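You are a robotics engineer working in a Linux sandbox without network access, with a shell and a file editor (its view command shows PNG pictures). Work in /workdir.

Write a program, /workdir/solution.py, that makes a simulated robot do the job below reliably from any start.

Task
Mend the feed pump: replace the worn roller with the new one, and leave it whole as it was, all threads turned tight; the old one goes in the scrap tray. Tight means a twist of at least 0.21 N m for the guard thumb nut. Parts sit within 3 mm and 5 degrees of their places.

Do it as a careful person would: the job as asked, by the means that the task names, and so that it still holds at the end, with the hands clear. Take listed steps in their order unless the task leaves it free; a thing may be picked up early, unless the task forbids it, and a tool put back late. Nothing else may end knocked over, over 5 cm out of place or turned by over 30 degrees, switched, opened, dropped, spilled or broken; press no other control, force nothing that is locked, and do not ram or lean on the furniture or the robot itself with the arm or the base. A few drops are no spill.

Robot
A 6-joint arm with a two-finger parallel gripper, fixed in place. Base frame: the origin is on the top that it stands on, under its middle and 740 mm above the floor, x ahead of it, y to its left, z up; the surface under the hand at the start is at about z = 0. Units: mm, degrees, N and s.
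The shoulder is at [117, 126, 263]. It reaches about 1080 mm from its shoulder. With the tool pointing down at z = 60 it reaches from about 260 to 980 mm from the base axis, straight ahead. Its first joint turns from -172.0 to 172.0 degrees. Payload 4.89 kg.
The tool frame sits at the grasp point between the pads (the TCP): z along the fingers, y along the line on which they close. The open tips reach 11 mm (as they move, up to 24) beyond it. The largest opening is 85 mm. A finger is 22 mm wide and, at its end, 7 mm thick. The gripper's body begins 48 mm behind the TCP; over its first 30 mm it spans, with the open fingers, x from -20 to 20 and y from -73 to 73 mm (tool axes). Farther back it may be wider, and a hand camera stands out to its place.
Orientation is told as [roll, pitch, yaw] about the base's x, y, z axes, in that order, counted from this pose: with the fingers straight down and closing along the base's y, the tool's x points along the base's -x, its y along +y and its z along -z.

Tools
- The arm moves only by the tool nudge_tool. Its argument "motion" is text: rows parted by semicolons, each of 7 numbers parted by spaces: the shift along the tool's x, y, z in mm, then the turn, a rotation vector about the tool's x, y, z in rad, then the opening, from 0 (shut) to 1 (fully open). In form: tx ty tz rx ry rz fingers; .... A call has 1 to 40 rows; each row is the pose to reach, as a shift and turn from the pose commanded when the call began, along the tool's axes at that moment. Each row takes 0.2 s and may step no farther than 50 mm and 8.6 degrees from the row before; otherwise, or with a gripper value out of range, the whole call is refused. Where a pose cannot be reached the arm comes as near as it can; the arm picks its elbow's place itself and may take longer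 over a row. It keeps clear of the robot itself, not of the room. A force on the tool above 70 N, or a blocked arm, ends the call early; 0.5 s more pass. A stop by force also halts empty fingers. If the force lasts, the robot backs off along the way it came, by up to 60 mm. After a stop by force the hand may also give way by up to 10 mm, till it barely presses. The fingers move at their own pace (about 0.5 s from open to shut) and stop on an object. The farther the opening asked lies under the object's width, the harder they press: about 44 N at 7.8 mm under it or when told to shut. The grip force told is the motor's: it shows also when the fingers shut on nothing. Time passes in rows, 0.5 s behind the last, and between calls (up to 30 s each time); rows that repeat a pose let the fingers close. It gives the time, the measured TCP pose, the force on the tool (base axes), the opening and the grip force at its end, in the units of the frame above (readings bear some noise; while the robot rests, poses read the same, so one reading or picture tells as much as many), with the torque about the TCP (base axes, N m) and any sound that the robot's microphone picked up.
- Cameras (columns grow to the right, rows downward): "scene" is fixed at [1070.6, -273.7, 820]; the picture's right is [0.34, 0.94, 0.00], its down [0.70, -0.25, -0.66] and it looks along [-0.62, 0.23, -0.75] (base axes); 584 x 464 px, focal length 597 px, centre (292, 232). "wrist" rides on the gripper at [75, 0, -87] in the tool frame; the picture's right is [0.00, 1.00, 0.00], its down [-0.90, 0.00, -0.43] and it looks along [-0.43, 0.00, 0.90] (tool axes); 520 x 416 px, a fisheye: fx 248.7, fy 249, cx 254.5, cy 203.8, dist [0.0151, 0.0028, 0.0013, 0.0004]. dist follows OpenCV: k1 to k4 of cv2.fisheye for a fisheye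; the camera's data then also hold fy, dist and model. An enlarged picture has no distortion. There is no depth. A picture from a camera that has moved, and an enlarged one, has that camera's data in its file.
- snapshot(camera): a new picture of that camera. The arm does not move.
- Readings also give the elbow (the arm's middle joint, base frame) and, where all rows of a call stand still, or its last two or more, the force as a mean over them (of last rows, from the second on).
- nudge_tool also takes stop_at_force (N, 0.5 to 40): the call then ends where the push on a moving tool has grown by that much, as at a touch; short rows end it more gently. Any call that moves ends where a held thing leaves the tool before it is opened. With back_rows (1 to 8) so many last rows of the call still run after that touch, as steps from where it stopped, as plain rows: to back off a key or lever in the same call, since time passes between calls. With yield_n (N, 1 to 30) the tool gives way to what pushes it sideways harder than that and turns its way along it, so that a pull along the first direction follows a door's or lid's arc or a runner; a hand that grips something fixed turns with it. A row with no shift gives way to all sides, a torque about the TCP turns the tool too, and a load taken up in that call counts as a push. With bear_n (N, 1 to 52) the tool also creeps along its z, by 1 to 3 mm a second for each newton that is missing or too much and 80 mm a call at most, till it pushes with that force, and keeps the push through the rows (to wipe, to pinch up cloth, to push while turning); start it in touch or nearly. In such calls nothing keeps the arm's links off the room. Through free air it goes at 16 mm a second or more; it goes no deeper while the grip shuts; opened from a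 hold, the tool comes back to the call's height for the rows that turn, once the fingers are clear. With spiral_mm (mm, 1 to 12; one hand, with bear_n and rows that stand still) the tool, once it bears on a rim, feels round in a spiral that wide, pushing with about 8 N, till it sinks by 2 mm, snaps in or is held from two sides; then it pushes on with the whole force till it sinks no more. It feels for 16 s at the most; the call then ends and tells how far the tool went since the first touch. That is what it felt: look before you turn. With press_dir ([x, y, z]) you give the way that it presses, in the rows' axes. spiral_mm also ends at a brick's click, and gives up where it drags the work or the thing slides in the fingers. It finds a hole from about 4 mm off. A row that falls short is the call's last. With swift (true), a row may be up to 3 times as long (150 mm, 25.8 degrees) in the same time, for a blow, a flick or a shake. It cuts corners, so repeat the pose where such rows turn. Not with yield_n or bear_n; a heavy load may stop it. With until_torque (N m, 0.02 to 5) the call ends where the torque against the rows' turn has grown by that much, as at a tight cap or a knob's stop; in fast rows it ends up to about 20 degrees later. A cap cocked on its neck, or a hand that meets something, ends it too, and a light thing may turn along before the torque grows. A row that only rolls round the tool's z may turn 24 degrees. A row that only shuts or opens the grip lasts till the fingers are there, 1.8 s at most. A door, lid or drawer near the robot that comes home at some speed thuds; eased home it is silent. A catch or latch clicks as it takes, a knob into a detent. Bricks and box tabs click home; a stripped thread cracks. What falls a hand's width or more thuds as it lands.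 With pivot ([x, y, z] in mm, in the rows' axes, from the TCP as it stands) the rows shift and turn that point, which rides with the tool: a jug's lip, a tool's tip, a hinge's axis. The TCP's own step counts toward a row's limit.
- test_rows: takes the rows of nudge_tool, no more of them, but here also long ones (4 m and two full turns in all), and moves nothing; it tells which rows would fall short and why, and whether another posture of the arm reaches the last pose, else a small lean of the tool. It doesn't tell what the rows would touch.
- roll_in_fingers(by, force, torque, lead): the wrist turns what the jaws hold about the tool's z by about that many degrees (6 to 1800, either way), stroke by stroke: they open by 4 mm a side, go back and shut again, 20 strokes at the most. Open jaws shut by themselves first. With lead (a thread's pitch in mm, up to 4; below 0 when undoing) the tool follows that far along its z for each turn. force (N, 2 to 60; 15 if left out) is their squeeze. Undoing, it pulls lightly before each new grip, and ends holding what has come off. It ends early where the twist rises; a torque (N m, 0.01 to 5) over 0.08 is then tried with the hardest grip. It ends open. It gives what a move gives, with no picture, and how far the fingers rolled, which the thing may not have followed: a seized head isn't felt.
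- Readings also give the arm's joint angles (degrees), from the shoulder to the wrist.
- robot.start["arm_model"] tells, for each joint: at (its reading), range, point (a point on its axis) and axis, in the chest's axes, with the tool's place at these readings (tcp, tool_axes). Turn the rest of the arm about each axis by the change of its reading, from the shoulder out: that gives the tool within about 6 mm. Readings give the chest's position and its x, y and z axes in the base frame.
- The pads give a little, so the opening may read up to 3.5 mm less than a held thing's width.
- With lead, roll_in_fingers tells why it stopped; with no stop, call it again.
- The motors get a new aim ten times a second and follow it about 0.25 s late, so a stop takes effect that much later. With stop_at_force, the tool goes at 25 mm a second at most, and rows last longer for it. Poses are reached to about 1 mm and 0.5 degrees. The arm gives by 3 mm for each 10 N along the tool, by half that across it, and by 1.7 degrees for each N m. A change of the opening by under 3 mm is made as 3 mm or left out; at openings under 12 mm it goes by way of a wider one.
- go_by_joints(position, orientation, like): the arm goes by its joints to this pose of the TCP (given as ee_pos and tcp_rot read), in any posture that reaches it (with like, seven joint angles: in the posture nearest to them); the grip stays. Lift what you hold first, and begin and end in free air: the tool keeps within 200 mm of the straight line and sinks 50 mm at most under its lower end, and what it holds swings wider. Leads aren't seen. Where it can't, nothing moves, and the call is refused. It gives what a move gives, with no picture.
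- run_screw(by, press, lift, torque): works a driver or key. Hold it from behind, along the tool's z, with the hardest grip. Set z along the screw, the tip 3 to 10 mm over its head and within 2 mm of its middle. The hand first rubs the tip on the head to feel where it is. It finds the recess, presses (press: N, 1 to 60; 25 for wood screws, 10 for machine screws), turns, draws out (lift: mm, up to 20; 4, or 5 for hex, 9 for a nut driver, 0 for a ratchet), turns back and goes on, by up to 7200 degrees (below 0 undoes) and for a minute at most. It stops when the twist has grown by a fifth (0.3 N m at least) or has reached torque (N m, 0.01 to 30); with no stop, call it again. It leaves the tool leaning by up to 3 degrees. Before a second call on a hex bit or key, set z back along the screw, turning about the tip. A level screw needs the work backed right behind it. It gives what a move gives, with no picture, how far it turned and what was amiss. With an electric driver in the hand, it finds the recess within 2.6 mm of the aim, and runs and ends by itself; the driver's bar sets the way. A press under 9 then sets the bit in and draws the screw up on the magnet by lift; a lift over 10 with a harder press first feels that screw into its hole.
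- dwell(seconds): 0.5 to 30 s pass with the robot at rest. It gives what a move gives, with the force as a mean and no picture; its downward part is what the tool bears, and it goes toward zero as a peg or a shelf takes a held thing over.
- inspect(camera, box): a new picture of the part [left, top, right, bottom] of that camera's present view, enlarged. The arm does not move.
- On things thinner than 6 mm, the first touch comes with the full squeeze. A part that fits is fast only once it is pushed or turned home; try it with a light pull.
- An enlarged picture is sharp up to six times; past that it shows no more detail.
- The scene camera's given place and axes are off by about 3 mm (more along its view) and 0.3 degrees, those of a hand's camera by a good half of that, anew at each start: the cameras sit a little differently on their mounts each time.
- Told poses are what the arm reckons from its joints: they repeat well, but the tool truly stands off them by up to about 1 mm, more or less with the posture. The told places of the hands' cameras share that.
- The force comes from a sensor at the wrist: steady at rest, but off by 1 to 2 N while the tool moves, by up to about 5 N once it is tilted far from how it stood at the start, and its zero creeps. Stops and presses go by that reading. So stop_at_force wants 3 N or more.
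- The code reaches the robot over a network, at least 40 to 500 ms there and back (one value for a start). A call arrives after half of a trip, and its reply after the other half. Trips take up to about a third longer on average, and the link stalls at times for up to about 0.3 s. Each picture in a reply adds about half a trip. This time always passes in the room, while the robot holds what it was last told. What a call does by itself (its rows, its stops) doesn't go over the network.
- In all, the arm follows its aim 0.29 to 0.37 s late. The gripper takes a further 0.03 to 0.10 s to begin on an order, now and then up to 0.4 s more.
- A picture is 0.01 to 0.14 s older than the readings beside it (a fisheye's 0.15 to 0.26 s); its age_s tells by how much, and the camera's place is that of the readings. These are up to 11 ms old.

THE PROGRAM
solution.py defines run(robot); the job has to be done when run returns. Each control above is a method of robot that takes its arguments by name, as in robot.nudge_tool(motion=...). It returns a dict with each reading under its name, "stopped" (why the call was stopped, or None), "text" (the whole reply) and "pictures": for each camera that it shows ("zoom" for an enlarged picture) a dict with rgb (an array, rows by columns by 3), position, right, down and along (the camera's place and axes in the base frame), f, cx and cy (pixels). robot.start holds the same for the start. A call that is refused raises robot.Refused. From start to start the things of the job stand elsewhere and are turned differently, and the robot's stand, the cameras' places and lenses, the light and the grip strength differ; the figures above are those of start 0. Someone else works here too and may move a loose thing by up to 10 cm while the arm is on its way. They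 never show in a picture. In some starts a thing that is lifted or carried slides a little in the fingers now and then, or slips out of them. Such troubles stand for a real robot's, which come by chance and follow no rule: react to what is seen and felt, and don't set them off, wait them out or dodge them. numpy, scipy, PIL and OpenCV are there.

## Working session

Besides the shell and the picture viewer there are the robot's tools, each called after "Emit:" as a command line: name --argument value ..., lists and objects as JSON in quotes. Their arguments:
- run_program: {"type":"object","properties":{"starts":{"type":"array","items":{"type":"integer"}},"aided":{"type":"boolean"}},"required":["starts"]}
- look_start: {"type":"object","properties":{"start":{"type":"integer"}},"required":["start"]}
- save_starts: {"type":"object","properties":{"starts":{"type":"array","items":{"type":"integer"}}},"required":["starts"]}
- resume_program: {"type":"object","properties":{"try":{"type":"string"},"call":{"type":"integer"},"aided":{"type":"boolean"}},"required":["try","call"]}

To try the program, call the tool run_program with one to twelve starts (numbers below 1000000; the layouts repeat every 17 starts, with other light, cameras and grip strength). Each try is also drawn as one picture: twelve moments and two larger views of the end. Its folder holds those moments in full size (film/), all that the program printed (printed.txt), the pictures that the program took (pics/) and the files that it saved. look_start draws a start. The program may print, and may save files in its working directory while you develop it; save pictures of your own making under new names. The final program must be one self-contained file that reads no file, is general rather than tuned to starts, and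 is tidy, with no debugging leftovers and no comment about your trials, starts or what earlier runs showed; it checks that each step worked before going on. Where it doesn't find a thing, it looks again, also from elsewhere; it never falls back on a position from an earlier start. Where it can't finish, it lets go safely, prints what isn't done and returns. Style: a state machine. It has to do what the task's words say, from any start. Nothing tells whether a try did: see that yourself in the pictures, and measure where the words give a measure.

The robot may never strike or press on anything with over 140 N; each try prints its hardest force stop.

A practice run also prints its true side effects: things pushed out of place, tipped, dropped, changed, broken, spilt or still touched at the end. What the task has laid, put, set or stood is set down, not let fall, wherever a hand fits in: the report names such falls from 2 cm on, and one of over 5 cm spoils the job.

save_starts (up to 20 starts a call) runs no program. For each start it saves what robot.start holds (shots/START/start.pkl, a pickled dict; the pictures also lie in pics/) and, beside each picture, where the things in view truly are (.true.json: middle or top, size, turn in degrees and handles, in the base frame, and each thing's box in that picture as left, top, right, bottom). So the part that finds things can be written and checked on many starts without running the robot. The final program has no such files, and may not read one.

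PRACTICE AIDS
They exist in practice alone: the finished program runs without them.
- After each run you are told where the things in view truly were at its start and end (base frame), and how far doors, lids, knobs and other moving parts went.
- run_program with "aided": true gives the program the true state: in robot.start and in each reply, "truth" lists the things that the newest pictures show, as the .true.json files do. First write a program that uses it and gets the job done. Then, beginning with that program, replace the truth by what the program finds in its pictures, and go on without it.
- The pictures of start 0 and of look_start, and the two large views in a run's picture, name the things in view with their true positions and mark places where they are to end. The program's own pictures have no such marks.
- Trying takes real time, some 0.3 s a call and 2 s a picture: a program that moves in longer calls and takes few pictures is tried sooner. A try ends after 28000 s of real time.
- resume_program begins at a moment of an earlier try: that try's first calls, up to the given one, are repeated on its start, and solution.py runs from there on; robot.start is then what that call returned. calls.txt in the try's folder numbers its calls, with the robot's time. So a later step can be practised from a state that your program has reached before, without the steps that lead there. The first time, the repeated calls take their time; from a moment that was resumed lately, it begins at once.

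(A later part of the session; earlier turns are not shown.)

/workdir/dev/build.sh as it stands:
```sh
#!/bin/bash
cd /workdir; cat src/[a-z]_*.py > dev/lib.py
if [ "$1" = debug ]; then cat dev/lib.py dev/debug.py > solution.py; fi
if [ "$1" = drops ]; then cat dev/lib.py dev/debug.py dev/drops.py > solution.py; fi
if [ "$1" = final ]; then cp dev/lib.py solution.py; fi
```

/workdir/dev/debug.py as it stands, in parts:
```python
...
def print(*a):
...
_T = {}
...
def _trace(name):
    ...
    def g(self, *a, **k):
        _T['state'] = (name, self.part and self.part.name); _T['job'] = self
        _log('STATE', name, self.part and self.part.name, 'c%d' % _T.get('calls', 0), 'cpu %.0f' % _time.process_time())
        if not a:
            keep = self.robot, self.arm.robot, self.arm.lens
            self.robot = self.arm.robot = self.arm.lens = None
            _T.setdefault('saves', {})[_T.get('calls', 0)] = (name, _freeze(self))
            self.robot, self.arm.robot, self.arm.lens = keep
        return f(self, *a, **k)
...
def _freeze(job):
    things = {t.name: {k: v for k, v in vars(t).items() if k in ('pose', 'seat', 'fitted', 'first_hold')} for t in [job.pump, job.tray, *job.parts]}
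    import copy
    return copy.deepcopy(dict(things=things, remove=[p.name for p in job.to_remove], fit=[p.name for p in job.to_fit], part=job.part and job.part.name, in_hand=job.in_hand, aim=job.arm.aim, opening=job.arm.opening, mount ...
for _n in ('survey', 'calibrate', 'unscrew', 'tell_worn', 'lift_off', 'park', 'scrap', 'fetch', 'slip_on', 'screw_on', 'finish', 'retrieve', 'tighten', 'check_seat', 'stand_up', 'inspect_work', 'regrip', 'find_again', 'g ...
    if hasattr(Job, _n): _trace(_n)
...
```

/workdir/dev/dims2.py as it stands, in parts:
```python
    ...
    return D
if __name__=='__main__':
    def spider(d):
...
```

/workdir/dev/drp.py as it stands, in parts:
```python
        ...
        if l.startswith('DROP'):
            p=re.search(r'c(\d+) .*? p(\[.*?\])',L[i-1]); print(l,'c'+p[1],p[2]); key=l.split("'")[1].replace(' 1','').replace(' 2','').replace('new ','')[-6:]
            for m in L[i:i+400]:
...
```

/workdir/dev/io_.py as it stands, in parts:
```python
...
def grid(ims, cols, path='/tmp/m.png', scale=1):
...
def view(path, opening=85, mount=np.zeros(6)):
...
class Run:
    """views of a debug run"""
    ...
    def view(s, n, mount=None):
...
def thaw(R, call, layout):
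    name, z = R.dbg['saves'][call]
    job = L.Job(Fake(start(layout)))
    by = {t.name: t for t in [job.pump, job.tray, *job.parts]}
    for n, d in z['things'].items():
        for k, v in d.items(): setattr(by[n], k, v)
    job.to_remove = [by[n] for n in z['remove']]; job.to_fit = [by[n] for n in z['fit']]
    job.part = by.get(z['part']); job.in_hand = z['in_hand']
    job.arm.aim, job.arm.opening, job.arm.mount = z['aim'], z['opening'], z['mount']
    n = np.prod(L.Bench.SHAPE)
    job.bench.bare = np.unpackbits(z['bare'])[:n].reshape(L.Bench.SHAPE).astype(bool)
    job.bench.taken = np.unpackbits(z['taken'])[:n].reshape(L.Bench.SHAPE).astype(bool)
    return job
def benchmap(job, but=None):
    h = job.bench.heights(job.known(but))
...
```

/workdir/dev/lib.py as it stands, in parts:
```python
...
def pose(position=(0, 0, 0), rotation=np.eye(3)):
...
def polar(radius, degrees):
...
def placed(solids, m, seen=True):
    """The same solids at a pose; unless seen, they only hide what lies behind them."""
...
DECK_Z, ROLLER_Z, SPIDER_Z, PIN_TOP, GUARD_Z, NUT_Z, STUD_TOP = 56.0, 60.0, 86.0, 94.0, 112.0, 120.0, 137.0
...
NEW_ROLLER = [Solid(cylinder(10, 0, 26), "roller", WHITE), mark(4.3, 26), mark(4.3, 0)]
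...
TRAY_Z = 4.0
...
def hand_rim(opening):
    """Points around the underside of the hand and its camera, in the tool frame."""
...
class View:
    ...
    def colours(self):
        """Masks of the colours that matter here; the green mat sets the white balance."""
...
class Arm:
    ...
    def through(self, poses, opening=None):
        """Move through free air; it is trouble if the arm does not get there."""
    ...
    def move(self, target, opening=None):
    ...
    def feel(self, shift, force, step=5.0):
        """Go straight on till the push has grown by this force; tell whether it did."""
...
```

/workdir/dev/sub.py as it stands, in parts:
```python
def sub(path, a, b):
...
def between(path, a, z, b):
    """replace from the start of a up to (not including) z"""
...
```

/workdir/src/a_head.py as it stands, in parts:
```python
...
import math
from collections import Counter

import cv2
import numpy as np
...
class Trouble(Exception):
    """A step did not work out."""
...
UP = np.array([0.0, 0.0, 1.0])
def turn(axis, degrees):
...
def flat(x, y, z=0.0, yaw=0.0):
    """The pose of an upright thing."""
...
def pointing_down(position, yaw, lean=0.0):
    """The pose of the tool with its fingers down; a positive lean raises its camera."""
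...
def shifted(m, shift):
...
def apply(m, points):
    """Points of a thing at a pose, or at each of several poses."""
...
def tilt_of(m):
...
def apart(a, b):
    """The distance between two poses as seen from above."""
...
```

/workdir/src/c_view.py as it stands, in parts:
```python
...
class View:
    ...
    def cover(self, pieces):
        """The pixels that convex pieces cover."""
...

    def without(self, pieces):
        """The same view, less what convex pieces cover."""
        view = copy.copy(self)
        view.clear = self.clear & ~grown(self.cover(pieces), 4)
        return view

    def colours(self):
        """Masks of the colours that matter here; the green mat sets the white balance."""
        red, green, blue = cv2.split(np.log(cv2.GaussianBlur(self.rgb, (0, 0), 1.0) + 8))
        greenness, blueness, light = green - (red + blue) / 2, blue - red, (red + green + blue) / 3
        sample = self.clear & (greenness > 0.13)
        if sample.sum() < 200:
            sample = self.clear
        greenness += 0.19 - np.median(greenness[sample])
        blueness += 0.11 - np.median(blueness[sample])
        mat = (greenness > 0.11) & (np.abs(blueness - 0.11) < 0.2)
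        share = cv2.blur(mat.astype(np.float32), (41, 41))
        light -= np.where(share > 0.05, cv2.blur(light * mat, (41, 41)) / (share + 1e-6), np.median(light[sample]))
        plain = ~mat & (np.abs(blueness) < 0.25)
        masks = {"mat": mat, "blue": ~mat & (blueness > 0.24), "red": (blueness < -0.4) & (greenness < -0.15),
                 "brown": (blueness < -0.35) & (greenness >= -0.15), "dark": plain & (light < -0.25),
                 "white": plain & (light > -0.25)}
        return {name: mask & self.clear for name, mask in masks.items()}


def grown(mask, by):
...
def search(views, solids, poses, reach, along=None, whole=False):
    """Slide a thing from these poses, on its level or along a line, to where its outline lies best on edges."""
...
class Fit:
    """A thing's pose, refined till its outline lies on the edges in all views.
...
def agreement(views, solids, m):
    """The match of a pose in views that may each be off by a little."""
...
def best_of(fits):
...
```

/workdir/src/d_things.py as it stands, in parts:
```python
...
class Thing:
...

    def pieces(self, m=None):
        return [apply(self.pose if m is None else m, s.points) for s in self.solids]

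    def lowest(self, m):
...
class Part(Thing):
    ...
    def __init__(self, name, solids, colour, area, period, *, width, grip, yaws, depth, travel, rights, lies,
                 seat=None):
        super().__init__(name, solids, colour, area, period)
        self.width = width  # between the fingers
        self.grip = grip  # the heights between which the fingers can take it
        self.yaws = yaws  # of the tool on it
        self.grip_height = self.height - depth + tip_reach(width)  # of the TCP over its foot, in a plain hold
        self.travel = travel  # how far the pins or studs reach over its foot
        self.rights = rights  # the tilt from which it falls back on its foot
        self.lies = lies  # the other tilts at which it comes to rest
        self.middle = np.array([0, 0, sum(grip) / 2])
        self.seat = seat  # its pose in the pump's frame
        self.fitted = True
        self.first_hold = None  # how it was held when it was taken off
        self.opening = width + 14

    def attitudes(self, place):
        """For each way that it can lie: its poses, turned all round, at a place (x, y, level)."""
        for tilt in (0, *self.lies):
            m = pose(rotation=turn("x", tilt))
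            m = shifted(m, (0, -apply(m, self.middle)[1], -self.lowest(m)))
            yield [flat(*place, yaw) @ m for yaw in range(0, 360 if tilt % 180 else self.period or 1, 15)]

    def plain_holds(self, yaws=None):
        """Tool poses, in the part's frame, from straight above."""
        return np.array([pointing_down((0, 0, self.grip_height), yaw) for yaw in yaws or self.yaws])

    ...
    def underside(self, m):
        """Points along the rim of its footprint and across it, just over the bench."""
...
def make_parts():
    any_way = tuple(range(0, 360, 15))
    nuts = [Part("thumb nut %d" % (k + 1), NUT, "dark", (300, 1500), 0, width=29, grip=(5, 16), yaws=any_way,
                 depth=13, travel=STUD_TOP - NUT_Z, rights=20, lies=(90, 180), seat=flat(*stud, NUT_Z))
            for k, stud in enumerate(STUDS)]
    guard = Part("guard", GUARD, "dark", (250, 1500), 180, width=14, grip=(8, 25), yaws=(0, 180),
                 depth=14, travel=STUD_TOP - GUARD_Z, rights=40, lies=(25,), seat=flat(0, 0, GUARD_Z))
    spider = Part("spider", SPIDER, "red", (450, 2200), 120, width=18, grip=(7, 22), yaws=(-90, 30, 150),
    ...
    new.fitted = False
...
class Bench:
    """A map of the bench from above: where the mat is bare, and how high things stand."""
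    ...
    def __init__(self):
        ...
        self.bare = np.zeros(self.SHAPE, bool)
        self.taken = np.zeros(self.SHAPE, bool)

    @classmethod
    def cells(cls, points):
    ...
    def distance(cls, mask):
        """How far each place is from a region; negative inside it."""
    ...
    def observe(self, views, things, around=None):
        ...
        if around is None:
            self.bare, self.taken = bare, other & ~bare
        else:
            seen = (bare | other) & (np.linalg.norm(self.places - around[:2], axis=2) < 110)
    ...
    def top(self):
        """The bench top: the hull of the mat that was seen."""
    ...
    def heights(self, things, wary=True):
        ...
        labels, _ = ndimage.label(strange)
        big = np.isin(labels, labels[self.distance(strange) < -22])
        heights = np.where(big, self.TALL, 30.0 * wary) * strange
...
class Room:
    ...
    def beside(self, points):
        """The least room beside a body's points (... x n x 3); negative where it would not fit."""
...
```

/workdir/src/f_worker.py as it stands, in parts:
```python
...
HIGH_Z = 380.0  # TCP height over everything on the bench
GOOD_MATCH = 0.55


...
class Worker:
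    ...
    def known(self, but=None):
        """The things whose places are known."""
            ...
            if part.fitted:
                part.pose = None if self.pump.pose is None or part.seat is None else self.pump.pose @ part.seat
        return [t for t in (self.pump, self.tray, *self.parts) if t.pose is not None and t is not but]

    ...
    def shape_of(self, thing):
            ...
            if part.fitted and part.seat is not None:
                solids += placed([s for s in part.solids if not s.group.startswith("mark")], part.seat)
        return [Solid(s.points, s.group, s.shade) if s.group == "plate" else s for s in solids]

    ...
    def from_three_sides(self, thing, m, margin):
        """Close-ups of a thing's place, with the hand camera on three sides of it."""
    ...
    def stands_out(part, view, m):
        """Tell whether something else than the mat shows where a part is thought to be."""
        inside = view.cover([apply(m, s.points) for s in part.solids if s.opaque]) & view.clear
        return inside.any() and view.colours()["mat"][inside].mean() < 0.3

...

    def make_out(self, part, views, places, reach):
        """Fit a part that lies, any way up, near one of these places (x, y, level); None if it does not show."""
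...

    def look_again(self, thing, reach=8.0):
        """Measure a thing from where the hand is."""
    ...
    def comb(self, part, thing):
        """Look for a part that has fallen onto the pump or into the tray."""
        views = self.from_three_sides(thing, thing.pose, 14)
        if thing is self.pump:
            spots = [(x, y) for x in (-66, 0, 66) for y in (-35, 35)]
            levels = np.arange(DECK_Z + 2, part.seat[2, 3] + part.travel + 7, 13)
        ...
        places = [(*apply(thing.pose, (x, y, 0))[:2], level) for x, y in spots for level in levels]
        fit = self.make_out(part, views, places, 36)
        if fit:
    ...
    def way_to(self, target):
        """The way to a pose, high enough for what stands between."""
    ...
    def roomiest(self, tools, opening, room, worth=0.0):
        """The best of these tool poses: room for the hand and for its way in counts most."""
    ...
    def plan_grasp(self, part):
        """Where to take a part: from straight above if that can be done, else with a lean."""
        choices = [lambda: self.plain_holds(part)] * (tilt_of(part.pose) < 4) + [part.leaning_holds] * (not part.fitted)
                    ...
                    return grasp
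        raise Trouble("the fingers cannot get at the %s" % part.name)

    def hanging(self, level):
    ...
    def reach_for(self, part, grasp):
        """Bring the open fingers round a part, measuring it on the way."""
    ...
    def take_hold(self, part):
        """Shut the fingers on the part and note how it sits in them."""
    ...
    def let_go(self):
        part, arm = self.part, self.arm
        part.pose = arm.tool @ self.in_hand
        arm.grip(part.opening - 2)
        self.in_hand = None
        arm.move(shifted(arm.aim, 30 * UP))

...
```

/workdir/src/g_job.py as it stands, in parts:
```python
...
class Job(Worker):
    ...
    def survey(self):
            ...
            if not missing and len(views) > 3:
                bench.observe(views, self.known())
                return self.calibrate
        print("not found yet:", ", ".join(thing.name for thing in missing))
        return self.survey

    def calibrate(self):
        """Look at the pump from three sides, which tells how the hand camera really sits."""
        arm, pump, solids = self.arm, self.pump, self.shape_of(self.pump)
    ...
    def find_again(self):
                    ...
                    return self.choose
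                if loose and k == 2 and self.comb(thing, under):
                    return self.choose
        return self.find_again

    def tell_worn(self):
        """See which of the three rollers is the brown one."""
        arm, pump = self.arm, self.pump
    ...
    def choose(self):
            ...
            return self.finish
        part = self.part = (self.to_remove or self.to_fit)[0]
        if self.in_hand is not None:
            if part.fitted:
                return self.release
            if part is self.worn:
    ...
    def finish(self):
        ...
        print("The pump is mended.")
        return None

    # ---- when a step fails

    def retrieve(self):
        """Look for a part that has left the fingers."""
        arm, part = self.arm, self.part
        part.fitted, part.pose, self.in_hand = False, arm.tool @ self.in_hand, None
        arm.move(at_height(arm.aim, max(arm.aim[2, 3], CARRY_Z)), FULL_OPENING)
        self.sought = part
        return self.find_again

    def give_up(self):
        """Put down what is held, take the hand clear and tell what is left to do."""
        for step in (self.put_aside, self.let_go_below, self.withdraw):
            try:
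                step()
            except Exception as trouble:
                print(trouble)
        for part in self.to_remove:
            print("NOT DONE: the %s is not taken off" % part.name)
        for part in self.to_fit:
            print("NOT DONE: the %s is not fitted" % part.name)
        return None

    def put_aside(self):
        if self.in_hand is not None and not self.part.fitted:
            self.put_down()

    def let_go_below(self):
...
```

```bash
cd /workdir; sed -i "s/L\[i-1\]); print/L[i+1]); print/" dev/drp.py; python3 dev/drp.py runs/016_start3?
```

```text
== runs/016_start34
DROP ('guard', True) c75 [518.0, -57.5, 191.3]
     truth ['[471, -46, 125]/52/0']
    FOUND guard [471.1 -45.9 128.1] tilt 0 yaw 52
DROP ('spider', True) c129 [378.2, -161.4, 73.3]
     truth ['[377, -152, 11]/15/0']
    FOUND spider [ 377.6 -157.6   14.5] tilt 0 yaw 15
DROP ('worn roller', True) c172 [491.4, -37.8, 192.9]
     truth ['[491, -37, 73]/12/0']
    LOST worn roller
DROP ('new roller', False) c239 [489.8, -37.1, 191.9]
     truth ['[605, -80, 9]/135/90']
    FOUND new roller [604.6 -80.1  10. ] tilt 90 yaw -44
    >> the fingers cannot get at the new roller
    LOST new roller
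DROP ('guard', False) c290 [471.6, -45.6, 176.0]
     truth ['[472, -46, 125]/52/0']
    FOUND guard [471.8 -45.7 128.3] tilt 0 yaw 52
DROP ('thumb nut 1', False) c344 [535.4, -146.0, 191.6]
     truth ['[430, -204, 8]/-48/0']
    FOUND thumb nut 1 [ 429.8 -204.4   10.6] tilt 0 yaw -1
    >> The pump is mended.
== runs/016_start35
DROP ('thumb nut 1', True) c32 [438.1, -295.6, 191.5]
     truth ['[433, -269, 135]/90/0']
    FOUND thumb nut 1 [ 432.9 -268.9  137.8] tilt 0 yaw -0
    >> the thumb nut 1 is not where it was
    FOUND thumb nut 1 [ 432.9 -268.9  137.8] tilt 0 yaw -1
    FOUND thumb nut 1 [ 432.8 -268.6  137.9] tilt 0 yaw -3
    FOUND thumb nut 1 [ 432.8 -268.4  137.5] tilt 0 yaw 1
    FOUND thumb nut 1 [ 432.8 -268.1  138.2] tilt 0 yaw -0
    FOUND thumb nut 1 [ 432.7 -267.8  137.9] tilt 0 yaw -0
    FOUND thumb nut 1 [ 432.6 -267.5  138.1] tilt 0 yaw -1
    FOUND thumb nut 1 [ 432.6 -267.5  138.2] tilt 0 yaw -0
    FOUND thumb nut 1 [ 432.4 -267.1  138.1] tilt 0 yaw -2
    FOUND thumb nut 1 [ 432.1 -266.8  137.9] tilt 0 yaw -1
    FOUND thumb nut 1 [ 432.  -266.8  138.1] tilt 0 yaw -2
DROP ('guard', True) c347 [438.8, -113.9, 76.1]
     truth ['[439, -112, 13]/1/0']
    FOUND guard [ 439.1 -112.1   16.5] tilt 0 yaw 1
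DROP ('new roller', False) c430 [513.4, -288.8, 192.4]
     truth ['[437, -421, 13]/101/0']
    FOUND new roller [ 436.4 -421.    13. ] tilt 0 yaw 6
DROP ('spider', False) c478 [498.4, -275.9, 133.0]
    FOUND spider [ 496.9 -275.9  102.4] tilt 0 yaw -8
DROP ('guard', False) c526 [497.3, -276.5, 187.2]
    FOUND guard [ 497.2 -276.1  128.6] tilt 0 yaw -8
DROP ('thumb nut 1', False) c579 [431.8, -266.7, 177.7]
     truth ['[432, -267, 135]/-140/0']
    FOUND thumb nut 1 [ 431.9 -266.7  138. ] tilt 0 yaw -1
DROP ('thumb nut 2', False) c641 [318.4, -210.9, 329.5]
     truth ['[441, 158, 8]/20/0']
    FOUND thumb nut 2 [441.3 157.8  10.6] tilt 0 yaw -0
    >> The pump is mended.
== runs/016_start36
DROP ('guard', True) c76 [774.6, -78.6, 73.9]
     truth ['[775, -78, 13]/-15/0']
    FOUND guard [774.8 -77.1  16.5] tilt 0 yaw -15
DROP ('spider', True) c123 [449.5, -175.1, 192.5]
     truth ['[507, -160, 74]/44/36']
    LOST spider
DROP ('guard', False) c236 [569.5, -153.0, 191.0]
     truth ['[751, -29, 13]/56/0']
    FOUND guard [750.5 -28.3  16.5] tilt 0 yaw 56
DROP ('thumb nut 1', False) c298 [413.8, -210.3, 192.3]
     truth ['[350, 398, -726]/-70/90']
    LOST thumb nut 1
    >> The pump is mended.
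== runs/016_start37
DROP ('thumb nut 2', True) c56 [594.4, -162.0, 191.7]
     truth ['[815, -242, 14]/140/90']
    FOUND thumb nut 2 [ 816.2 -241.4   15. ] tilt 90 yaw 140
    >> the thumb nut 2 is not where it was
    FOUND thumb nut 2 [ 816.2 -241.3   15. ] tilt 90 yaw 140
    FOUND thumb nut 2 [ 816.2 -241.4   15. ] tilt 90 yaw 140
    FOUND thumb nut 2 [ 816.1 -241.3   15. ] tilt 90 yaw 140
    FOUND thumb nut 2 [ 816.3 -241.4   15. ] tilt 90 yaw 140
    FOUND thumb nut 2 [ 816.1 -241.1   15. ] tilt 90 yaw 141
    FOUND thumb nut 2 [ 816.1 -241.4   15. ] tilt 90 yaw 140
    FOUND thumb nut 2 [ 816.  -241.3   15. ] tilt 90 yaw 140
    FOUND thumb nut 2 [ 816.4 -241.1   15. ] tilt 90 yaw 140
    FOUND thumb nut 2 [ 816.2 -241.3   15. ] tilt 90 yaw 140
    FOUND thumb nut 2 [ 816.2 -241.1   15. ] tilt 90 yaw 140
    FOUND thumb nut 2 [ 816.2 -241.    15. ] tilt 90 yaw 141
    FOUND thumb nut 2 [ 816.2 -241.2   15. ] tilt 90 yaw 140
    LOST thumb nut 2
DROP ('guard', True) c252 [409.8, -202.8, 191.6]
    FOUND guard [ 409.8 -203.1  128.4] tilt 0 yaw -4
    >> the new roller is not where it was
    FOUND new roller [532.3 -26.7  13. ] tilt 0 yaw 1
DROP ('new roller', False) c385 [504.4, -254.4, 192.3]
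     truth ['[581, -293, 13]/169/0']
    FOUND new roller [ 580.5 -293.6   13. ] tilt 0 yaw -1
DROP ('spider', False) c429 [409.6, -203.8, 192.1]
     truth ['[435, -1, 11]/7/124']
    FOUND spider [433.7   4.1  10.6] tilt 124 yaw -36
    >> the fingers cannot get at the spider
    LOST spider
DROP ('thumb nut 1', False) c503 [343.8, -198.6, 169.3]
     truth ['[344, -198, 135]/115/0']
    FOUND thumb nut 1 [ 343.4 -198.5  138. ] tilt 0 yaw -2
    >> the thumb nut 1 is not where it was
    FOUND thumb nut 1 [ 343.2 -198.   138. ] tilt 0 yaw -0
    FOUND thumb nut 1 [ 343.4 -197.8  138.2] tilt 0 yaw 0
    FOUND thumb nut 1 [ 343.2 -197.5  138.3] tilt 0 yaw 0
    FOUND thumb nut 1 [ 343.  -197.3  137.9] tilt 0 yaw -2
    FOUND thumb nut 1 [ 342.9 -196.4  138.2] tilt 0 yaw -1
    FOUND thumb nut 1 [ 342.8 -196.1  138. ] tilt 0 yaw -1
    FOUND thumb nut 1 [ 342.6 -195.2  138.4] tilt 0 yaw 2
    >> The pump is mended.
```

```bash
cd /workdir; sed -n '/^DROP (.worn/,/^LOST/p' runs/016_start34/log.txt | grep -v "match 0.[0-4]" | cut -c1-170 | head -50; echo; sed -n '/^FOUND thumb nut 2/,+22p' runs/016_start37/log.txt | head -14 | cut -c1-200
```

```text
DROP ('worn roller', True)
    c172 t346 n3  p[491.4, -37.8, 192.9] r[0.0, -0.3, 22.7] F[0.4, 0.1, -0.9] Tz -0.01 w27.3 j6 -46 
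    c173 t347 n1  p[491.4, -37.8, 192.8] r[0.0, -0.3, 22.7] F[0.5, 0.2, -1.2] Tz 0.00 w0.0 j6 -46 
>> the worn roller has left the fingers
STATE retrieve worn roller c173 cpu 86
    c174 t349 n2  p[491.4, -37.8, 192.7] r[0.0, -0.3, 22.7] F[0.4, 0.2, -1.0] Tz -0.01 w84.9 j6 -46 
STATE find_again worn roller c174 cpu 86
    c175 t352 n9  p[453.2, -4.8, 379.4] r[-0.2, 0.1, -4.7] F[0.7, 0.5, -0.8] Tz 0.01 w84.9 j6 -16 
      truth rn roller[491, -37, 73]/12/0
    c177 t354 n6  p[367.8, -198.5, 379.7] r[-0.1, 0.1, -4.6] F[0.4, 0.3, -0.1] Tz 0.01 w84.9 j6 -50 
    c179 t357 n8  p[658.2, -80.4, 379.6] r[-0.2, 0.2, -4.7] F[0.4, 0.4, -0.2] Tz 0.01 w84.9 j6 -16 
    c181 t359 n6  p[471.3, -45.6, 249.7] r[0.0, 0.0, -5.1] F[0.4, 0.0, -0.1] Tz 0.01 w84.9 j6 -20 
    c183 t362 n8  p[471.2, -45.7, 199.4] r[-0.2, 0.1, -95.1] F[-0.2, -0.1, 0.0] Tz 0.01 w84.9 j6 70 
    c185 t364 n7  p[471.1, -45.8, 199.3] r[0.0, -0.1, 174.8] F[0.2, -0.9, 0.7] Tz 0.02 w84.9 j6 160 
      fit#221 worn pic182 match 0.51 seen 0.91 p [490.4 -47.2  76. ] yaw 175.5 tilt 90.0 moved [-1.1 -0.7 -5. ] 
      fit#222 worn pic182 match 0.56 seen 0.80 p [490.3 -47.2  76. ] yaw 175.5 tilt 90.0 moved [-0.1  0.   0. ] 
      fit#223 worn pic184 match 0.52 seen 1.00 p [490.5 -47.1  76. ] yaw 175.5 tilt 90.0 moved [0.1 0.1 0. ] 
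      fit#224 worn pic186 match 0.52 seen 0.92 p [490.5 -47.2  76. ] yaw 175.5 tilt 90.0 moved [ 0.  -0.1  0. ] 
      fit#225 worn pic182 match 0.52 seen 0.90 p [490.7 -47.2  75.5] yaw -119.4 tilt 89.9 moved [-0.9 -0.8 -5.5] 
      fit#227 worn pic184 match 0.51 seen 0.98 p [490.7 -47.2  75.5] yaw -119.4 tilt 89.9 moved [0. 0. 0.] 
      fit#228 worn pic186 match 0.50 seen 0.92 p [490.7 -47.3  75.5] yaw -119.4 tilt 89.9 moved [ 0.  -0.1  0. ] 
      fit#251 worn pic184 match 0.50 seen 1.00 p [485.4 -45.9  90.8] yaw 164.8 tilt 87.0 moved [-0.  0.  0.] 
      fit#264 worn pic186 match 0.51 seen 0.90 p [480.9 -34.   73.4] yaw 69.8 tilt 90.0 moved [-0. -0.  0.] 
      fit#268 worn pic186 match 0.53 seen 0.91 p [480.6 -32.5  64.3] yaw 61.5 tilt 74.7 moved [-0.  0.  0.] 
      fit#271 worn pic184 match 0.50 seen 1.00 p [455.6 -16.3  88.8] yaw 1.5 tilt 90.0 moved [-0.1  0.1  0. ] 
      fit#275 worn pic184 match 0.53 seen 1.00 p [455.6 -16.3  89.4] yaw 5.4 tilt 89.3 moved [-0.   0.1  0. ] 
      fit#278 worn pic182 match 0.51 seen 1.00 p [479.4 -36.2  96.1] yaw -0.4 tilt 0.0 moved [-0.1 -0.1  0. ] 
    c187 t375 n18  p[362.1, 142.3, 379.9] r[-0.1, -0.2, -4.4] F[0.5, 0.0, -0.4] Tz 0.01 w84.9 j6 6 
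    c189 t377 n7  p[622.1, 102.6, 379.2] r[0.0, 0.1, -4.4] F[-0.2, -0.1, -0.2] Tz 0.00 w84.9 j6 1 
    c191 t380 n9  p[593.3, -266.6, 379.7] r[0.0, 0.0, -4.4] F[0.3, -0.1, -0.3] Tz 0.01 w84.9 j6 -35 
    c193 t383 n8  p[434.2, -12.4, 379.7] r[-0.2, -0.1, -5.5] F[0.2, -0.5, -0.5] Tz 0.00 w84.9 j6 -17 
    c195 t385 n6  p[345.2, -204.0, 379.6] r[0.0, -0.1, -5.5] F[0.3, 0.4, 0.1] Tz 0.00 w84.9 j6 -53 
    c197 t388 n8  p[637.3, -91.4, 379.1] r[-0.1, 0.1, -5.4] F[-0.3, 0.1, 0.2] Tz 0.01 w84.9 j6 -17 
    c199 t390 n5  p[720.0, 2.7, 249.1] r[0.0, 0.0, 8.5] F[0.8, -0.3, 0.0] Tz 0.01 w84.9 j6 -20 
    c201 t393 n8  p[720.1, 2.7, 199.8] r[-0.1, 0.0, -81.4] F[0.5, 0.1, 0.6] Tz 0.01 w84.9 j6 70 
    c203 t395 n7  p[720.0, 2.8, 199.6] r[0.2, 0.1, -171.5] F[0.6, 0.0, -0.2] Tz 0.01 w84.9 j6 160 
    c205 t401 n19  p[364.4, 135.4, 379.9] r[-0.2, 0.0, -5.3] F[0.5, -0.5, 0.2] Tz -0.01 w84.9 j6 6 
    c207 t403 n7  p[605.7, 91.6, 379.1] r[-0.2, 0.1, -5.4] F[0.5, 0.0, 0.0] Tz 0.00 w84.9 j6 1 
    c209 t406 n9  p[569.8, -276.9, 380.6] r[-0.1, 0.0, -5.4] F[-0.2, 0.2, 0.5] Tz 0.00 w84.9 j6 -36 
LOST worn roller

FOUND thumb nut 2 [ 816.2 -241.4   15. ] tilt 90 yaw 140
STATE fetch thumb nut 2 c68 cpu 8
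    c70 t185 n6  p[809.6, -249.3, 192.6] r[0.0, 0.1, -129.5] F[0.3, -0.1, -0.5] Tz -0.01 w42.9 j6 101 
      fit#68 nut pic72 match 0.77 seen 1.00 p [ 809.4 -249.3   15. ] yaw 140.1 tilt 90.0 moved [-0.2  0.1  0. ] 
>> the thumb nut 2 is not where it was
STATE find_again thumb nut 2 c72 cpu 8
    c73 t189 n13  p[772.9, -206.1, 379.9] r[-0.1, -0.3, -17.3] F[0.4, -0.5, -0.3] Tz -0.02 w85.1 j6 -9 
      fit#69 nut pic75 match 0.74 seen 1.00 p [ 808.7 -249.4   15. ] yaw 140.3 tilt 90.0 moved [ 0.7 -0.3  0. ] 
      fit#70 nut pic75 match 0.74 seen 1.00 p [ 808.7 -249.4   15. ] yaw 140.3 tilt 90.0 moved [-0. -0.  0.] 
      fit#71 nut pic75 match 0.38 seen 1.00 p [ 818.8 -238.7    0.1] yaw 0.4 tilt 0.0 moved [ 0.3 -0.1  0. ] 
      fit#72 nut pic75 match 0.38 seen 1.00 p [ 818.8 -238.7    0.1] yaw 0.4 tilt 0.0 moved [ 0. -0.  0.] 
      fit#73 nut pic75 match 0.41 seen 1.00 p [ 820.2 -239.6   16. ] yaw 179.5 tilt 180.0 moved [ 0.7  0.  -0. ] 
      fit#74 nut pic75 match 0.37 seen 1.00 p [ 820.2 -239.6   16. ] yaw 179.5 tilt 180.0 moved [0. 0. 0.] 
    c76 t191 n4  p[814.8, -242.5, 250.7] r[-0.1, 0.0, -7.3] F[0.8, 0.1, 0.5] Tz 0.00 w85.1 j6 -20 
```

```bash
cd /workdir/dev; cat > /tmp/t.py <<'E'
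import sys,time; sys.path.insert(0,'/workdir/dev')
from io_ import *
np.set_printoptions(suppress=True, precision=1, linewidth=200)
ims=[]
def cm(v):
    im=v.rgb.astype(np.uint8); c=v.colours(); m=np.zeros_like(im)
    for k,col in dict(mat=(0,120,0),blue=(0,0,255),red=(255,0,0),brown=(150,90,0),dark=(70,70,70),white=(255,255,255)).items(): m[c[k]]=col
    return [im,m]
ims+=cm(Run('../runs/016_start37').view(72))
ims+=cm(Run('../runs/016_start34').view(184))
R=Run('../runs/016_start36'); ns=[n for n in R.file if 124<n<145 and 190<R.meta[n][1]['ee_pos'][2]<260]; print(ns)
ims+=cm(R.view(ns[0]))+cm(R.view(ns[1]))
for run,lay,c in (('016_start34',0,252),('016_start37',3,449)):
    R=Run('../runs/'+run); k=min(k for k in R.dbg['saves'] if k>=c); job=thaw(R,k,lay); p=job.part
    print(k,R.dbg['saves'][k][0],p.name,p.pose and 0 if p.pose is None else p.pose[:3,3])
    ims.append(cv2.resize(benchmap(job,p)[60:320,20:280],None,fx=2,fy=2,interpolation=0))
    ims.append(R.view(max(n for n in R.file if n<=c)).rgb.astype(np.uint8))
grid(ims,4,scale=0.75)
E
python3 /tmp/t.py 2>&1 | tail
```

```text
[133, 135, 137]
252 fetch spider [ 379.4 -162.     0. ]
449 fetch guard [ 617.7 -102.5    0. ]
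```

View /tmp/m.png

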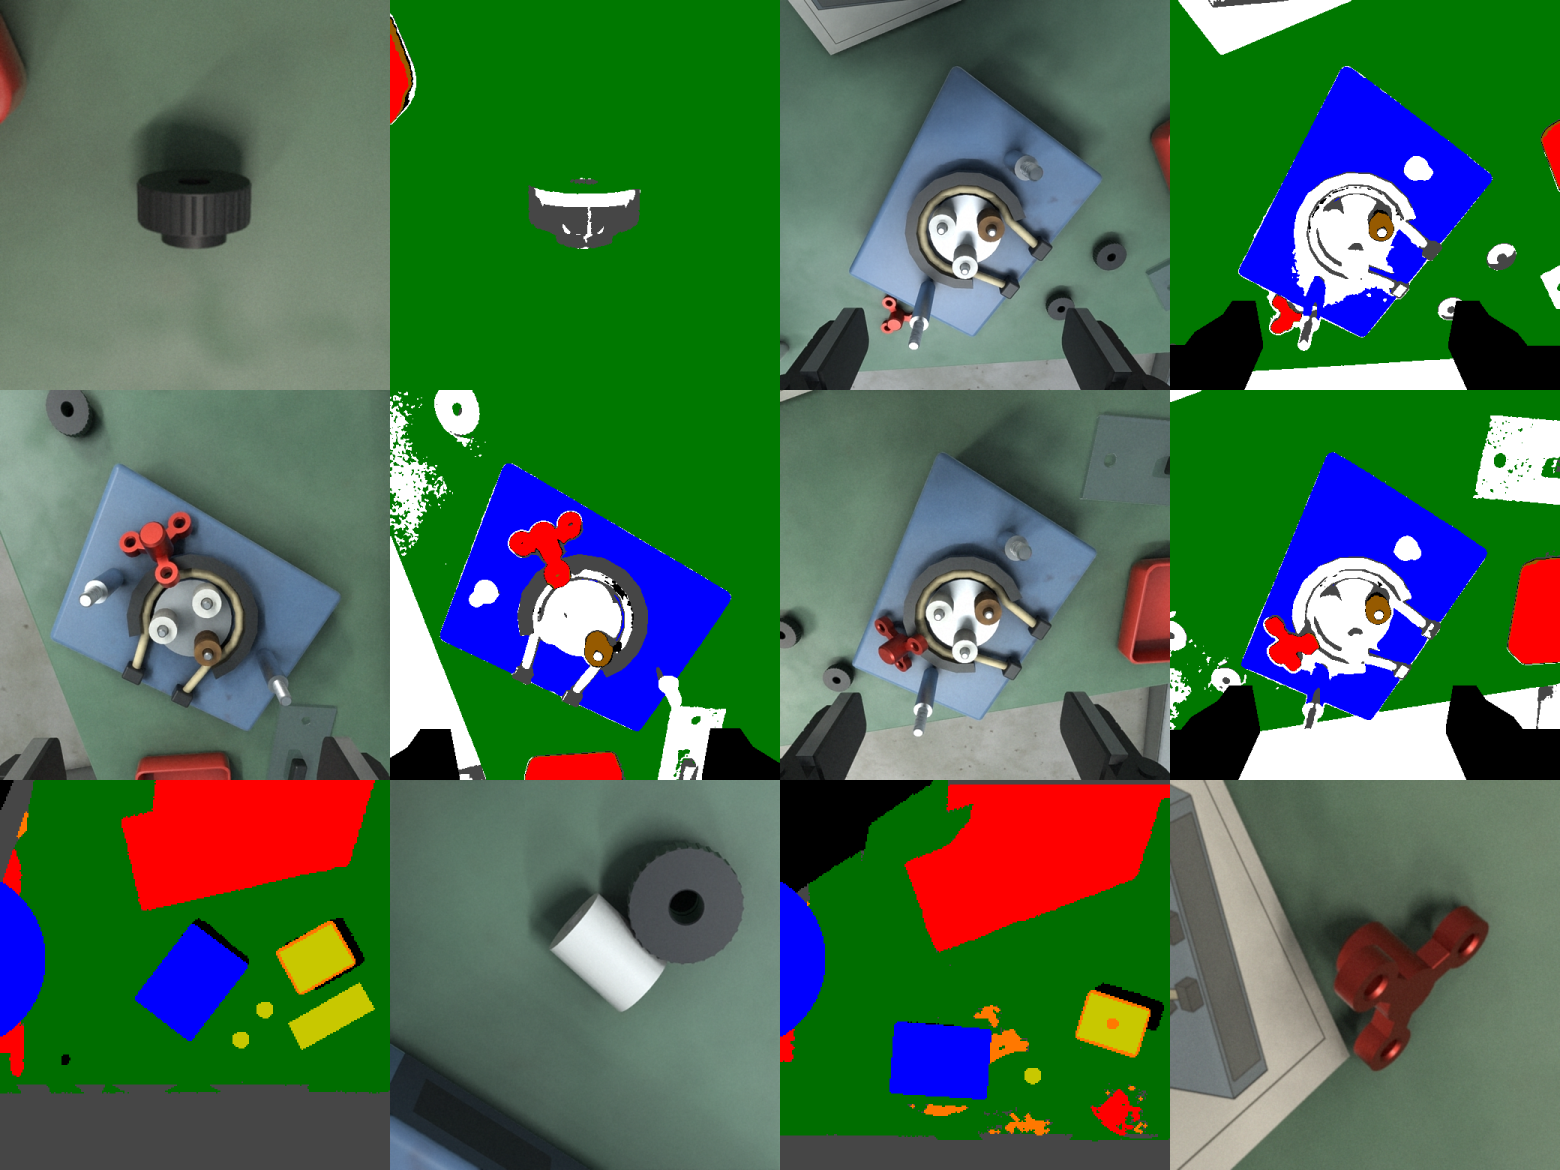

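```bash
cd /workdir/dev; cat > /tmp/e.py <<'E'
from sub import *
# leaning attitudes
between('d_things.py','    def attitudes(self, place):','    def plain_holds','''    def attitudes(self, place):
        """For each way that it can lie or lean: its poses, turned all round, at a place (x, y, level)."""
        ways = [(tilt, 0) for tilt in (0, *self.lies)] + [(30, side) for side in {0, self.period / 2}]
        for tilt, side in ways:
            m = pose(rotation=turn("x", tilt) @ turn("z", side))
            m = shifted(m, (0, -apply(m, self.middle)[1], -self.lowest(m)))
            yield [flat(*place, yaw) @ m for yaw in range(0, 360 if tilt % 180 else self.period or 1, 15)]

''')
sub('d_things.py','rights=40, lies=(25,)','rights=40, lies=()')
sub('d_things.py','''        self.fitted = True
''','''        self.fitted = True
        self.lift = 0.0  # how high it sits over its seat
''')
sub('f_worker.py','''                part.pose = None if self.pump.pose is None or part.seat is None else self.pump.pose @ part.seat
''','''                unknown = self.pump.pose is None or part.seat is None
                part.pose = None if unknown else shifted(self.pump.pose @ part.seat, part.lift * UP)
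''')
sub('f_worker.py','if not s.group.startswith("mark")], part.seat)','''if not s.group.startswith("mark")],
                                 shifted(part.seat, part.lift * UP))''')
sub('f_worker.py','view.colours()["mat"][inside].mean() < 0.3','view.colours()["mat"][inside].mean() < 0.6')
between('f_worker.py','    def make_out(','    def look_again','''    def make_out(self, part, views, places, reach, likely=()):
        """Fit a part that lies, any way up, near one of these places (x, y, level) or at a likely pose."""
        trials, tints = [], [grown(part.tint(view.colours()), 6) for view in views]
        for level in {place[2] for place in places}:
            seen = self.above(level, views, part)
            tinted = [view.only(tint) for view, tint in zip(seen, tints)]
            trials += [(*search(tinted, part.solids, poses, reach, whole=True), seen, level)
                       for place in places if place[2] == level for poses in part.attitudes(place)]
        trials = sorted(trials, key=lambda trial: -trial[1])[:12]
        fits = []
        for m, _, seen, level in trials + [(m, 0, self.above(m[2, 3], views, part), m[2, 3]) for m in likely]:
            resting = (4, 4, 6 * (level > TRAY_Z), 0, 0, 8)
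            for play, handicap in ((resting, 0), ((4, 4, 6, 12, 12, 8), 0.08))[:len(views)]:
                fit = Fit(seen, part.solids, m, play, pose(apply(m, part.middle)), reaches=(8, 6, 4, 3, 2, 2))
                fit.match = agreement(seen, part.solids, fit.pose) - handicap
                if (fit.seen > 0.35 and part.lowest(fit.pose) > min(level, DECK_Z) - 2
                        and any(self.stands_out(part, view, fit.pose) for view in seen)):
                    fits.append(fit)
        return best_of(fit for fit in fits if fit.match > GOOD_MATCH + 0.07 * (len(views) > 1))

    def above(self, level, views, part):
        """These views, less the known things that could hide a part lying on this level."""
        higher = [piece for thing in self.known(but=part) if thing.floor is None or level != TRAY_Z
                  for solid, piece in zip(thing.solids, thing.pieces())
                  if solid.opaque and piece[:, 2].max() > level + 8]
        return [view.without(higher) for view in views]

''')
between('c_view.py','    def without(self, pieces):','    def colours(self):','''    def only(self, mask):
        """The same view, within a mask."""
        view = copy.copy(self)
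        view.clear = self.clear & mask
        return view

    def without(self, pieces):
        """The same view, less what convex pieces cover."""
        return self.only(~grown(self.cover(pieces), 4))

''')
sub('d_things.py','''    def pieces(self, m=None):''','''    def tint(self, colours):
        """The pixels that could show it; glare makes dark things look light."""
        return colours["dark"] | colours["white"] if self.colour in ("dark", "white") else colours[self.colour]

    def pieces(self, m=None):''')
sub('f_worker.py','''        views = self.from_three_sides(thing, thing.pose, 14)
        if thing is self.pump:
''','''        views, likely = self.from_three_sides(thing, thing.pose, 14), []
        if thing is self.pump:
            likely = [shifted(thing.pose @ part.seat, lift * UP) for lift in (0, 7)]
''')
sub('f_worker.py','fit = self.make_out(part, views, places, 36)','fit = self.make_out(part, views, places, 36, likely)')
# glare is not tall
sub('d_things.py','''        self.taken = np.zeros(self.SHAPE, bool)
''','''        self.taken = np.zeros(self.SHAPE, bool)
        self.certain = np.zeros(self.SHAPE, bool)  # taken as seen from all sides, so not by glare
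''')
sub('d_things.py','''            self.bare, self.taken = bare, other & ~bare
''','''            self.bare, self.taken, self.certain = bare, other & ~bare, other & ~bare
''')
sub('d_things.py','labels[self.distance(strange) < -22])','labels[self.distance(strange & self.certain) < -22])')
# nut back on its stud
sub('g_job.py','''                if loose and k == 2 and self.comb(thing, under):
                    return self.choose
''','''                if loose and k == 2 and self.comb(thing, under):
                    seat = self.pump.pose @ thing.seat
                    if thing in self.nuts and apart(thing.pose, seat) < 3 and tilt_of(thing.pose) < 5:
                        thing.fitted, thing.lift = True, thing.pose[2, 3] - NUT_Z
                    return self.choose
''')
sub('f_worker.py','''        part.pose = arm.tool @ self.in_hand
        arm.grip''','''        part.pose = arm.tool @ self.in_hand
        if part.fitted and part in self.nuts:
            part.lift = max(part.pose[2, 3] - NUT_Z, 0)
        arm.grip''')
# shove
sub('f_worker.py','''        """Where to take a part: from straight above if that can be done, else with a lean."""''','''        """Where to take a part: from straight above if that can be done, else with a lean, else nowhere."""''')
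sub('f_worker.py','''        raise Trouble("the fingers cannot get at the %s" % part.name)
''','''        return None

    def plan_push(self, part):
        """How to push a hemmed-in part to where there is more room: the tool's first pose and its shift."""
        room, from_edge = self.room(part, wary=False), Bench.distance(~self.bench.top())
        level, middle = part.lowest(part.pose), apply(part.pose, part.middle)
        body, rim = part.underside(part.pose) + level * UP, hand_rim(PUSH_OPENING)
        lengths, tools, shifts, worth = np.arange(10, 200, 10), [], [], []
        for heading in range(0, 360, 15):
            way = np.array([*polar(1, heading), 0])
            moved = body + np.outer(lengths, way)[:, None]
            free = room.beside(moved)
            passes = np.minimum.accumulate(free) > min(room.beside(body), 2) - 4
            passes &= from_edge[Bench.cells(moved)].min(axis=1) > 30
            behind = ((middle - body) @ way).max() + 20
            for yaw, lean, aside in product(range(heading, heading + 360, 90), (0, 20, 40), (0, -8, 8)):
                tool = pointing_down(middle - behind * way + aside * np.cross(UP, way), yaw, lean)
                tool = shifted(tool, (level + 4 - apply(tool, rim)[:, 2].min()) * UP)
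                hand = room.beside(apply(tool, rim) + np.outer(lengths, way)[:, None])
                gain = np.minimum(free, 35) - lengths / 10 - abs(aside) / 2
                gain[~passes | (np.minimum.accumulate(hand) < 1)] = -999
                tools.append(tool)
                shifts.append((lengths[gain.argmax()] + 8) * way)
                worth.append(2 * gain.max())
        tool = self.roomiest(np.array(tools), PUSH_OPENING, room, np.array(worth))
        if tool is None:
            raise Trouble("the fingers cannot get at the %s" % part.name)
        return tool, shifts[np.abs(np.array(tools) - tool).sum(axis=(1, 2)).argmin()]
''')
sub('f_worker.py','GOOD_MATCH = 0.55\n','PUSH_OPENING = 12.0\nGOOD_MATCH = 0.55\n')
sub('a_head.py','from collections import Counter\n','from collections import Counter\nfrom itertools import product\n')
sub('g_job.py','''        self.known()
        self.reach_for(part, self.plan_grasp(part))
        self.take_hold(part)
        part.fitted,''','''        self.known()
        grasp = self.plan_grasp(part)
        if grasp is None:
            raise Trouble("the fingers cannot get at the %s" % part.name)
        self.reach_for(part, grasp)
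        self.take_hold(part)
        part.fitted,''')
sub('g_job.py','''        part = self.part
        self.reach_for(part, self.plan_grasp(part))
        self.take_hold(part)
        raised''','''        part, grasp = self.part, self.plan_grasp(self.part)
        if grasp is None:
            return self.push_free
        self.reach_for(part, grasp)
        self.take_hold(part)
        raised''')
sub('g_job.py','''    def give_up(self):''','''    def push_free(self):
        """Push a part that the fingers cannot get round to a place with more room."""
        arm, part = self.arm, self.part
        tool, shift = self.plan_push(part)
        arm.through(self.way_to(shifted(tool, 40 * UP)), PUSH_OPENING)
        if not arm.feel(-40 * UP, 5):
            arm.feel(shift, 8)
            part.pose = shifted(part.pose, shift)
        arm.move(shifted(arm.aim, 40 * UP))
        self.sought = part
        return self.find_again

    def give_up(self):''')
sub('/workdir/dev/debug.py',"'give_up', 'locate')","'give_up', 'locate', 'push_free', 'check_all')")
sub('/workdir/dev/debug.py',"('pose', 'seat', 'fitted', 'first_hold')","('pose', 'seat', 'fitted', 'first_hold', 'lift')")
sub('/workdir/dev/debug.py',"taken=np.packbits(job.bench.taken),","taken=np.packbits(job.bench.taken), certain=np.packbits(job.bench.certain),")
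sub('/workdir/dev/debug.py',"_T.setdefault('saves', {})[_T.get('calls', 0)] = (name, _freeze(self))","_T.setdefault('saves', {}).setdefault(_T.get('calls', 0), (name, _freeze(self)))")
sub('/workdir/dev/io_.py',"    return job\n","""    job.bench.certain = np.unpackbits(z.get('certain', z['taken']))[:n].reshape(L.Bench.SHAPE).astype(bool)
    if job.worn.seat is not None:
        job.pump.solids = L.DRIVE + [s for p in L.PINS if np.linalg.norm(job.worn.seat[:2, 3] - p) > 1 for s in L.placed(L.NEW_ROLLER[:1], L.flat(*p, L.ROLLER_Z))]
    job.surveyed = True
    return job
""")
E
PYTHONPATH=. python3 /tmp/e.py; ./build.sh
cat > combs.py <<'E'
import sys,time,re; sys.path.insert(0,'/workdir/dev')
from io_ import *
np.set_printoptions(suppress=True, precision=1, linewidth=200)
from multiprocessing import Pool
def episodes(d):
    R=Run(d); out=[]
    ns=sorted(n for n in R.file if R.meta[n][5] and R.meta[n][5][0]=='find_again' and R.meta[n][1]['ee_pos'][2]<260)
    last=None
    for k in range(0,len(ns),3):
        tri=ns[k:k+3]; c=max(c for c in R.dbg['saves'] if c<tri[0])
        name=R.meta[tri[0]][5][1]; xy=np.array(R.meta[tri[0]][1]['ee_pos'][:2])
        if np.linalg.norm(xy-R.dbg['saves'][c][1]['things']['pump']['pose'][:2,3])<5 and (name!=last or tri[0]-lastn>40):
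            out.append((d,c,tri,name))
        last,lastn=name,tri[0]
    return out
def one(e):
    d,c,tri,name=e; R=Run(d); job=thaw(R,c,int(d.split('start')[1])%17); part=[p for p in job.parts if p.name==name][0]
    part.fitted=False
    vs=[R.view(n) for n in tri]; job.from_three_sides=lambda *a: vs
    got=[]; b=L.best_of
    def spy(f):
        f=list(f); got.extend(f); return b(f)
    L.best_of=spy; L.GOOD_MATCH=0.3
    t=time.process_time(); job.comb(part,job.pump); L.best_of=b
    key=name.replace(' 1','').replace(' 2','').replace('new ','')
    tr=[(t_['centre'],t_['tilt']) for t_ in vs[0].truth if t_['name'].endswith(key) and 'centre' in t_]
    got.sort(key=lambda f:-f.match); s=''; shown=[]
    for f in got:
        p=L.apply(f.pose,part.middle)
        if all(np.linalg.norm(p-q)>4 or abs(L.tilt_of(f.pose)-t2)>20 for q,t2 in shown) and len(shown)<3:
            shown.append((p,L.tilt_of(f.pose))); s+=' | %.2f s%.2f %s t%.0f'%(f.match,f.seen,p,L.tilt_of(f.pose))
    return '%s c%d %s %.0fs truth %s\n      %s'%(d[-11:],c,name,time.process_time()-t,tr,s)
if __name__=='__main__':
    es=[e for d in sys.argv[1:] for e in episodes(d)]
    with Pool(4) as P:
        for r in P.imap(one,es): print(r,flush=True)
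E
nproc; OMP_NUM_THREADS=1 OPENBLAS_NUM_THREADS=1 timeout 560 python3 combs.py ../runs/016_start3?
```

```text
2
016_start34 c77 guard 100s truth [([471.0, -46.0, 125.0], 0)]
       | 0.95 s0.98 [471.1 -45.9 128.1] t0
016_start34 c174 worn roller 11s truth [([491.0, -37.0, 73.0], 0)]
       | 0.95 s0.67 [490.7 -37.3  73. ] t0 | 0.50 s0.80 [489.4 -34.9  83.6] t30 | 0.48 s0.77 [484.8 -36.8  94.2] t30
016_start34 c292 guard 100s truth [([472.0, -46.0, 125.0], 0)]
       | 0.94 s0.98 [471.8 -45.7 128.3] t0
016_start35 c34 thumb nut 1 28s truth [([433.0, -269.0, 135.0], 0), ([564.0, -286.0, 128.0], 0)]
       | 0.94 s0.69 [ 432.9 -268.9  137.8] t0 | 0.81 s0.83 [ 432.9 -268.9  137.9] t180 | 0.71 s0.71 [ 433.2 -269.3  137.6] t30
016_start35 c480 spider 65s truth [([498.0, -271.0, 97.0], 0)]
       | 0.88 s0.56 [ 497.  -276.3  100.7] t0 | 0.47 s0.59 [ 500.1 -274.4  104. ] t18 | 0.39 s1.00 [ 497.3 -275.2  107.1] t0
016_start35 c528 guard 102s truth [([497.0, -276.0, 125.0], 0)]
       | 0.92 s0.98 [ 497.2 -276.1  128.6] t0
016_start35 c581 thumb nut 1 29s truth [([432.0, -267.0, 135.0], 0), ([318.0, -211.0, 8.0], 0)]
       | 0.91 s0.69 [ 431.9 -266.7  138. ] t0 | 0.79 s0.83 [ 431.9 -266.6  138.2] t180 | 0.69 s0.69 [ 432.  -266.9  137.1] t30
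016_start36 c125 spider 62s truth [([507.0, -160.0, 74.0], 36)]
       | 0.82 s0.72 [ 507.6 -164.2   78.6] t36 | 0.44 s0.81 [ 518.3 -161.5   68.5] t125 | 0.39 s1.00 [ 511.  -161.8   86.3] t30
016_start36 c300 thumb nut 1 27s truth [([350.0, 398.0, -726.0], 90), ([378.0, -150.0, 8.0], 0)]
       | 0.45 s0.93 [ 514.2 -161.3   80.1] t90 | 0.42 s0.91 [ 508.  -164.3   72.1] t90 | 0.39 s0.93 [ 517.8 -164.    84.5] t90
016_start37 c505 thumb nut 1 30s truth [([344.0, -198.0, 135.0], 0), ([815.0, -242.0, 14.0], 90)]
       | 0.94 s0.70 [ 343.4 -198.5  138. ] t0 | 0.81 s0.85 [ 343.5 -198.4  138.4] t180 | 0.71 s0.73 [ 344.  -198.6  138.3] t30
```

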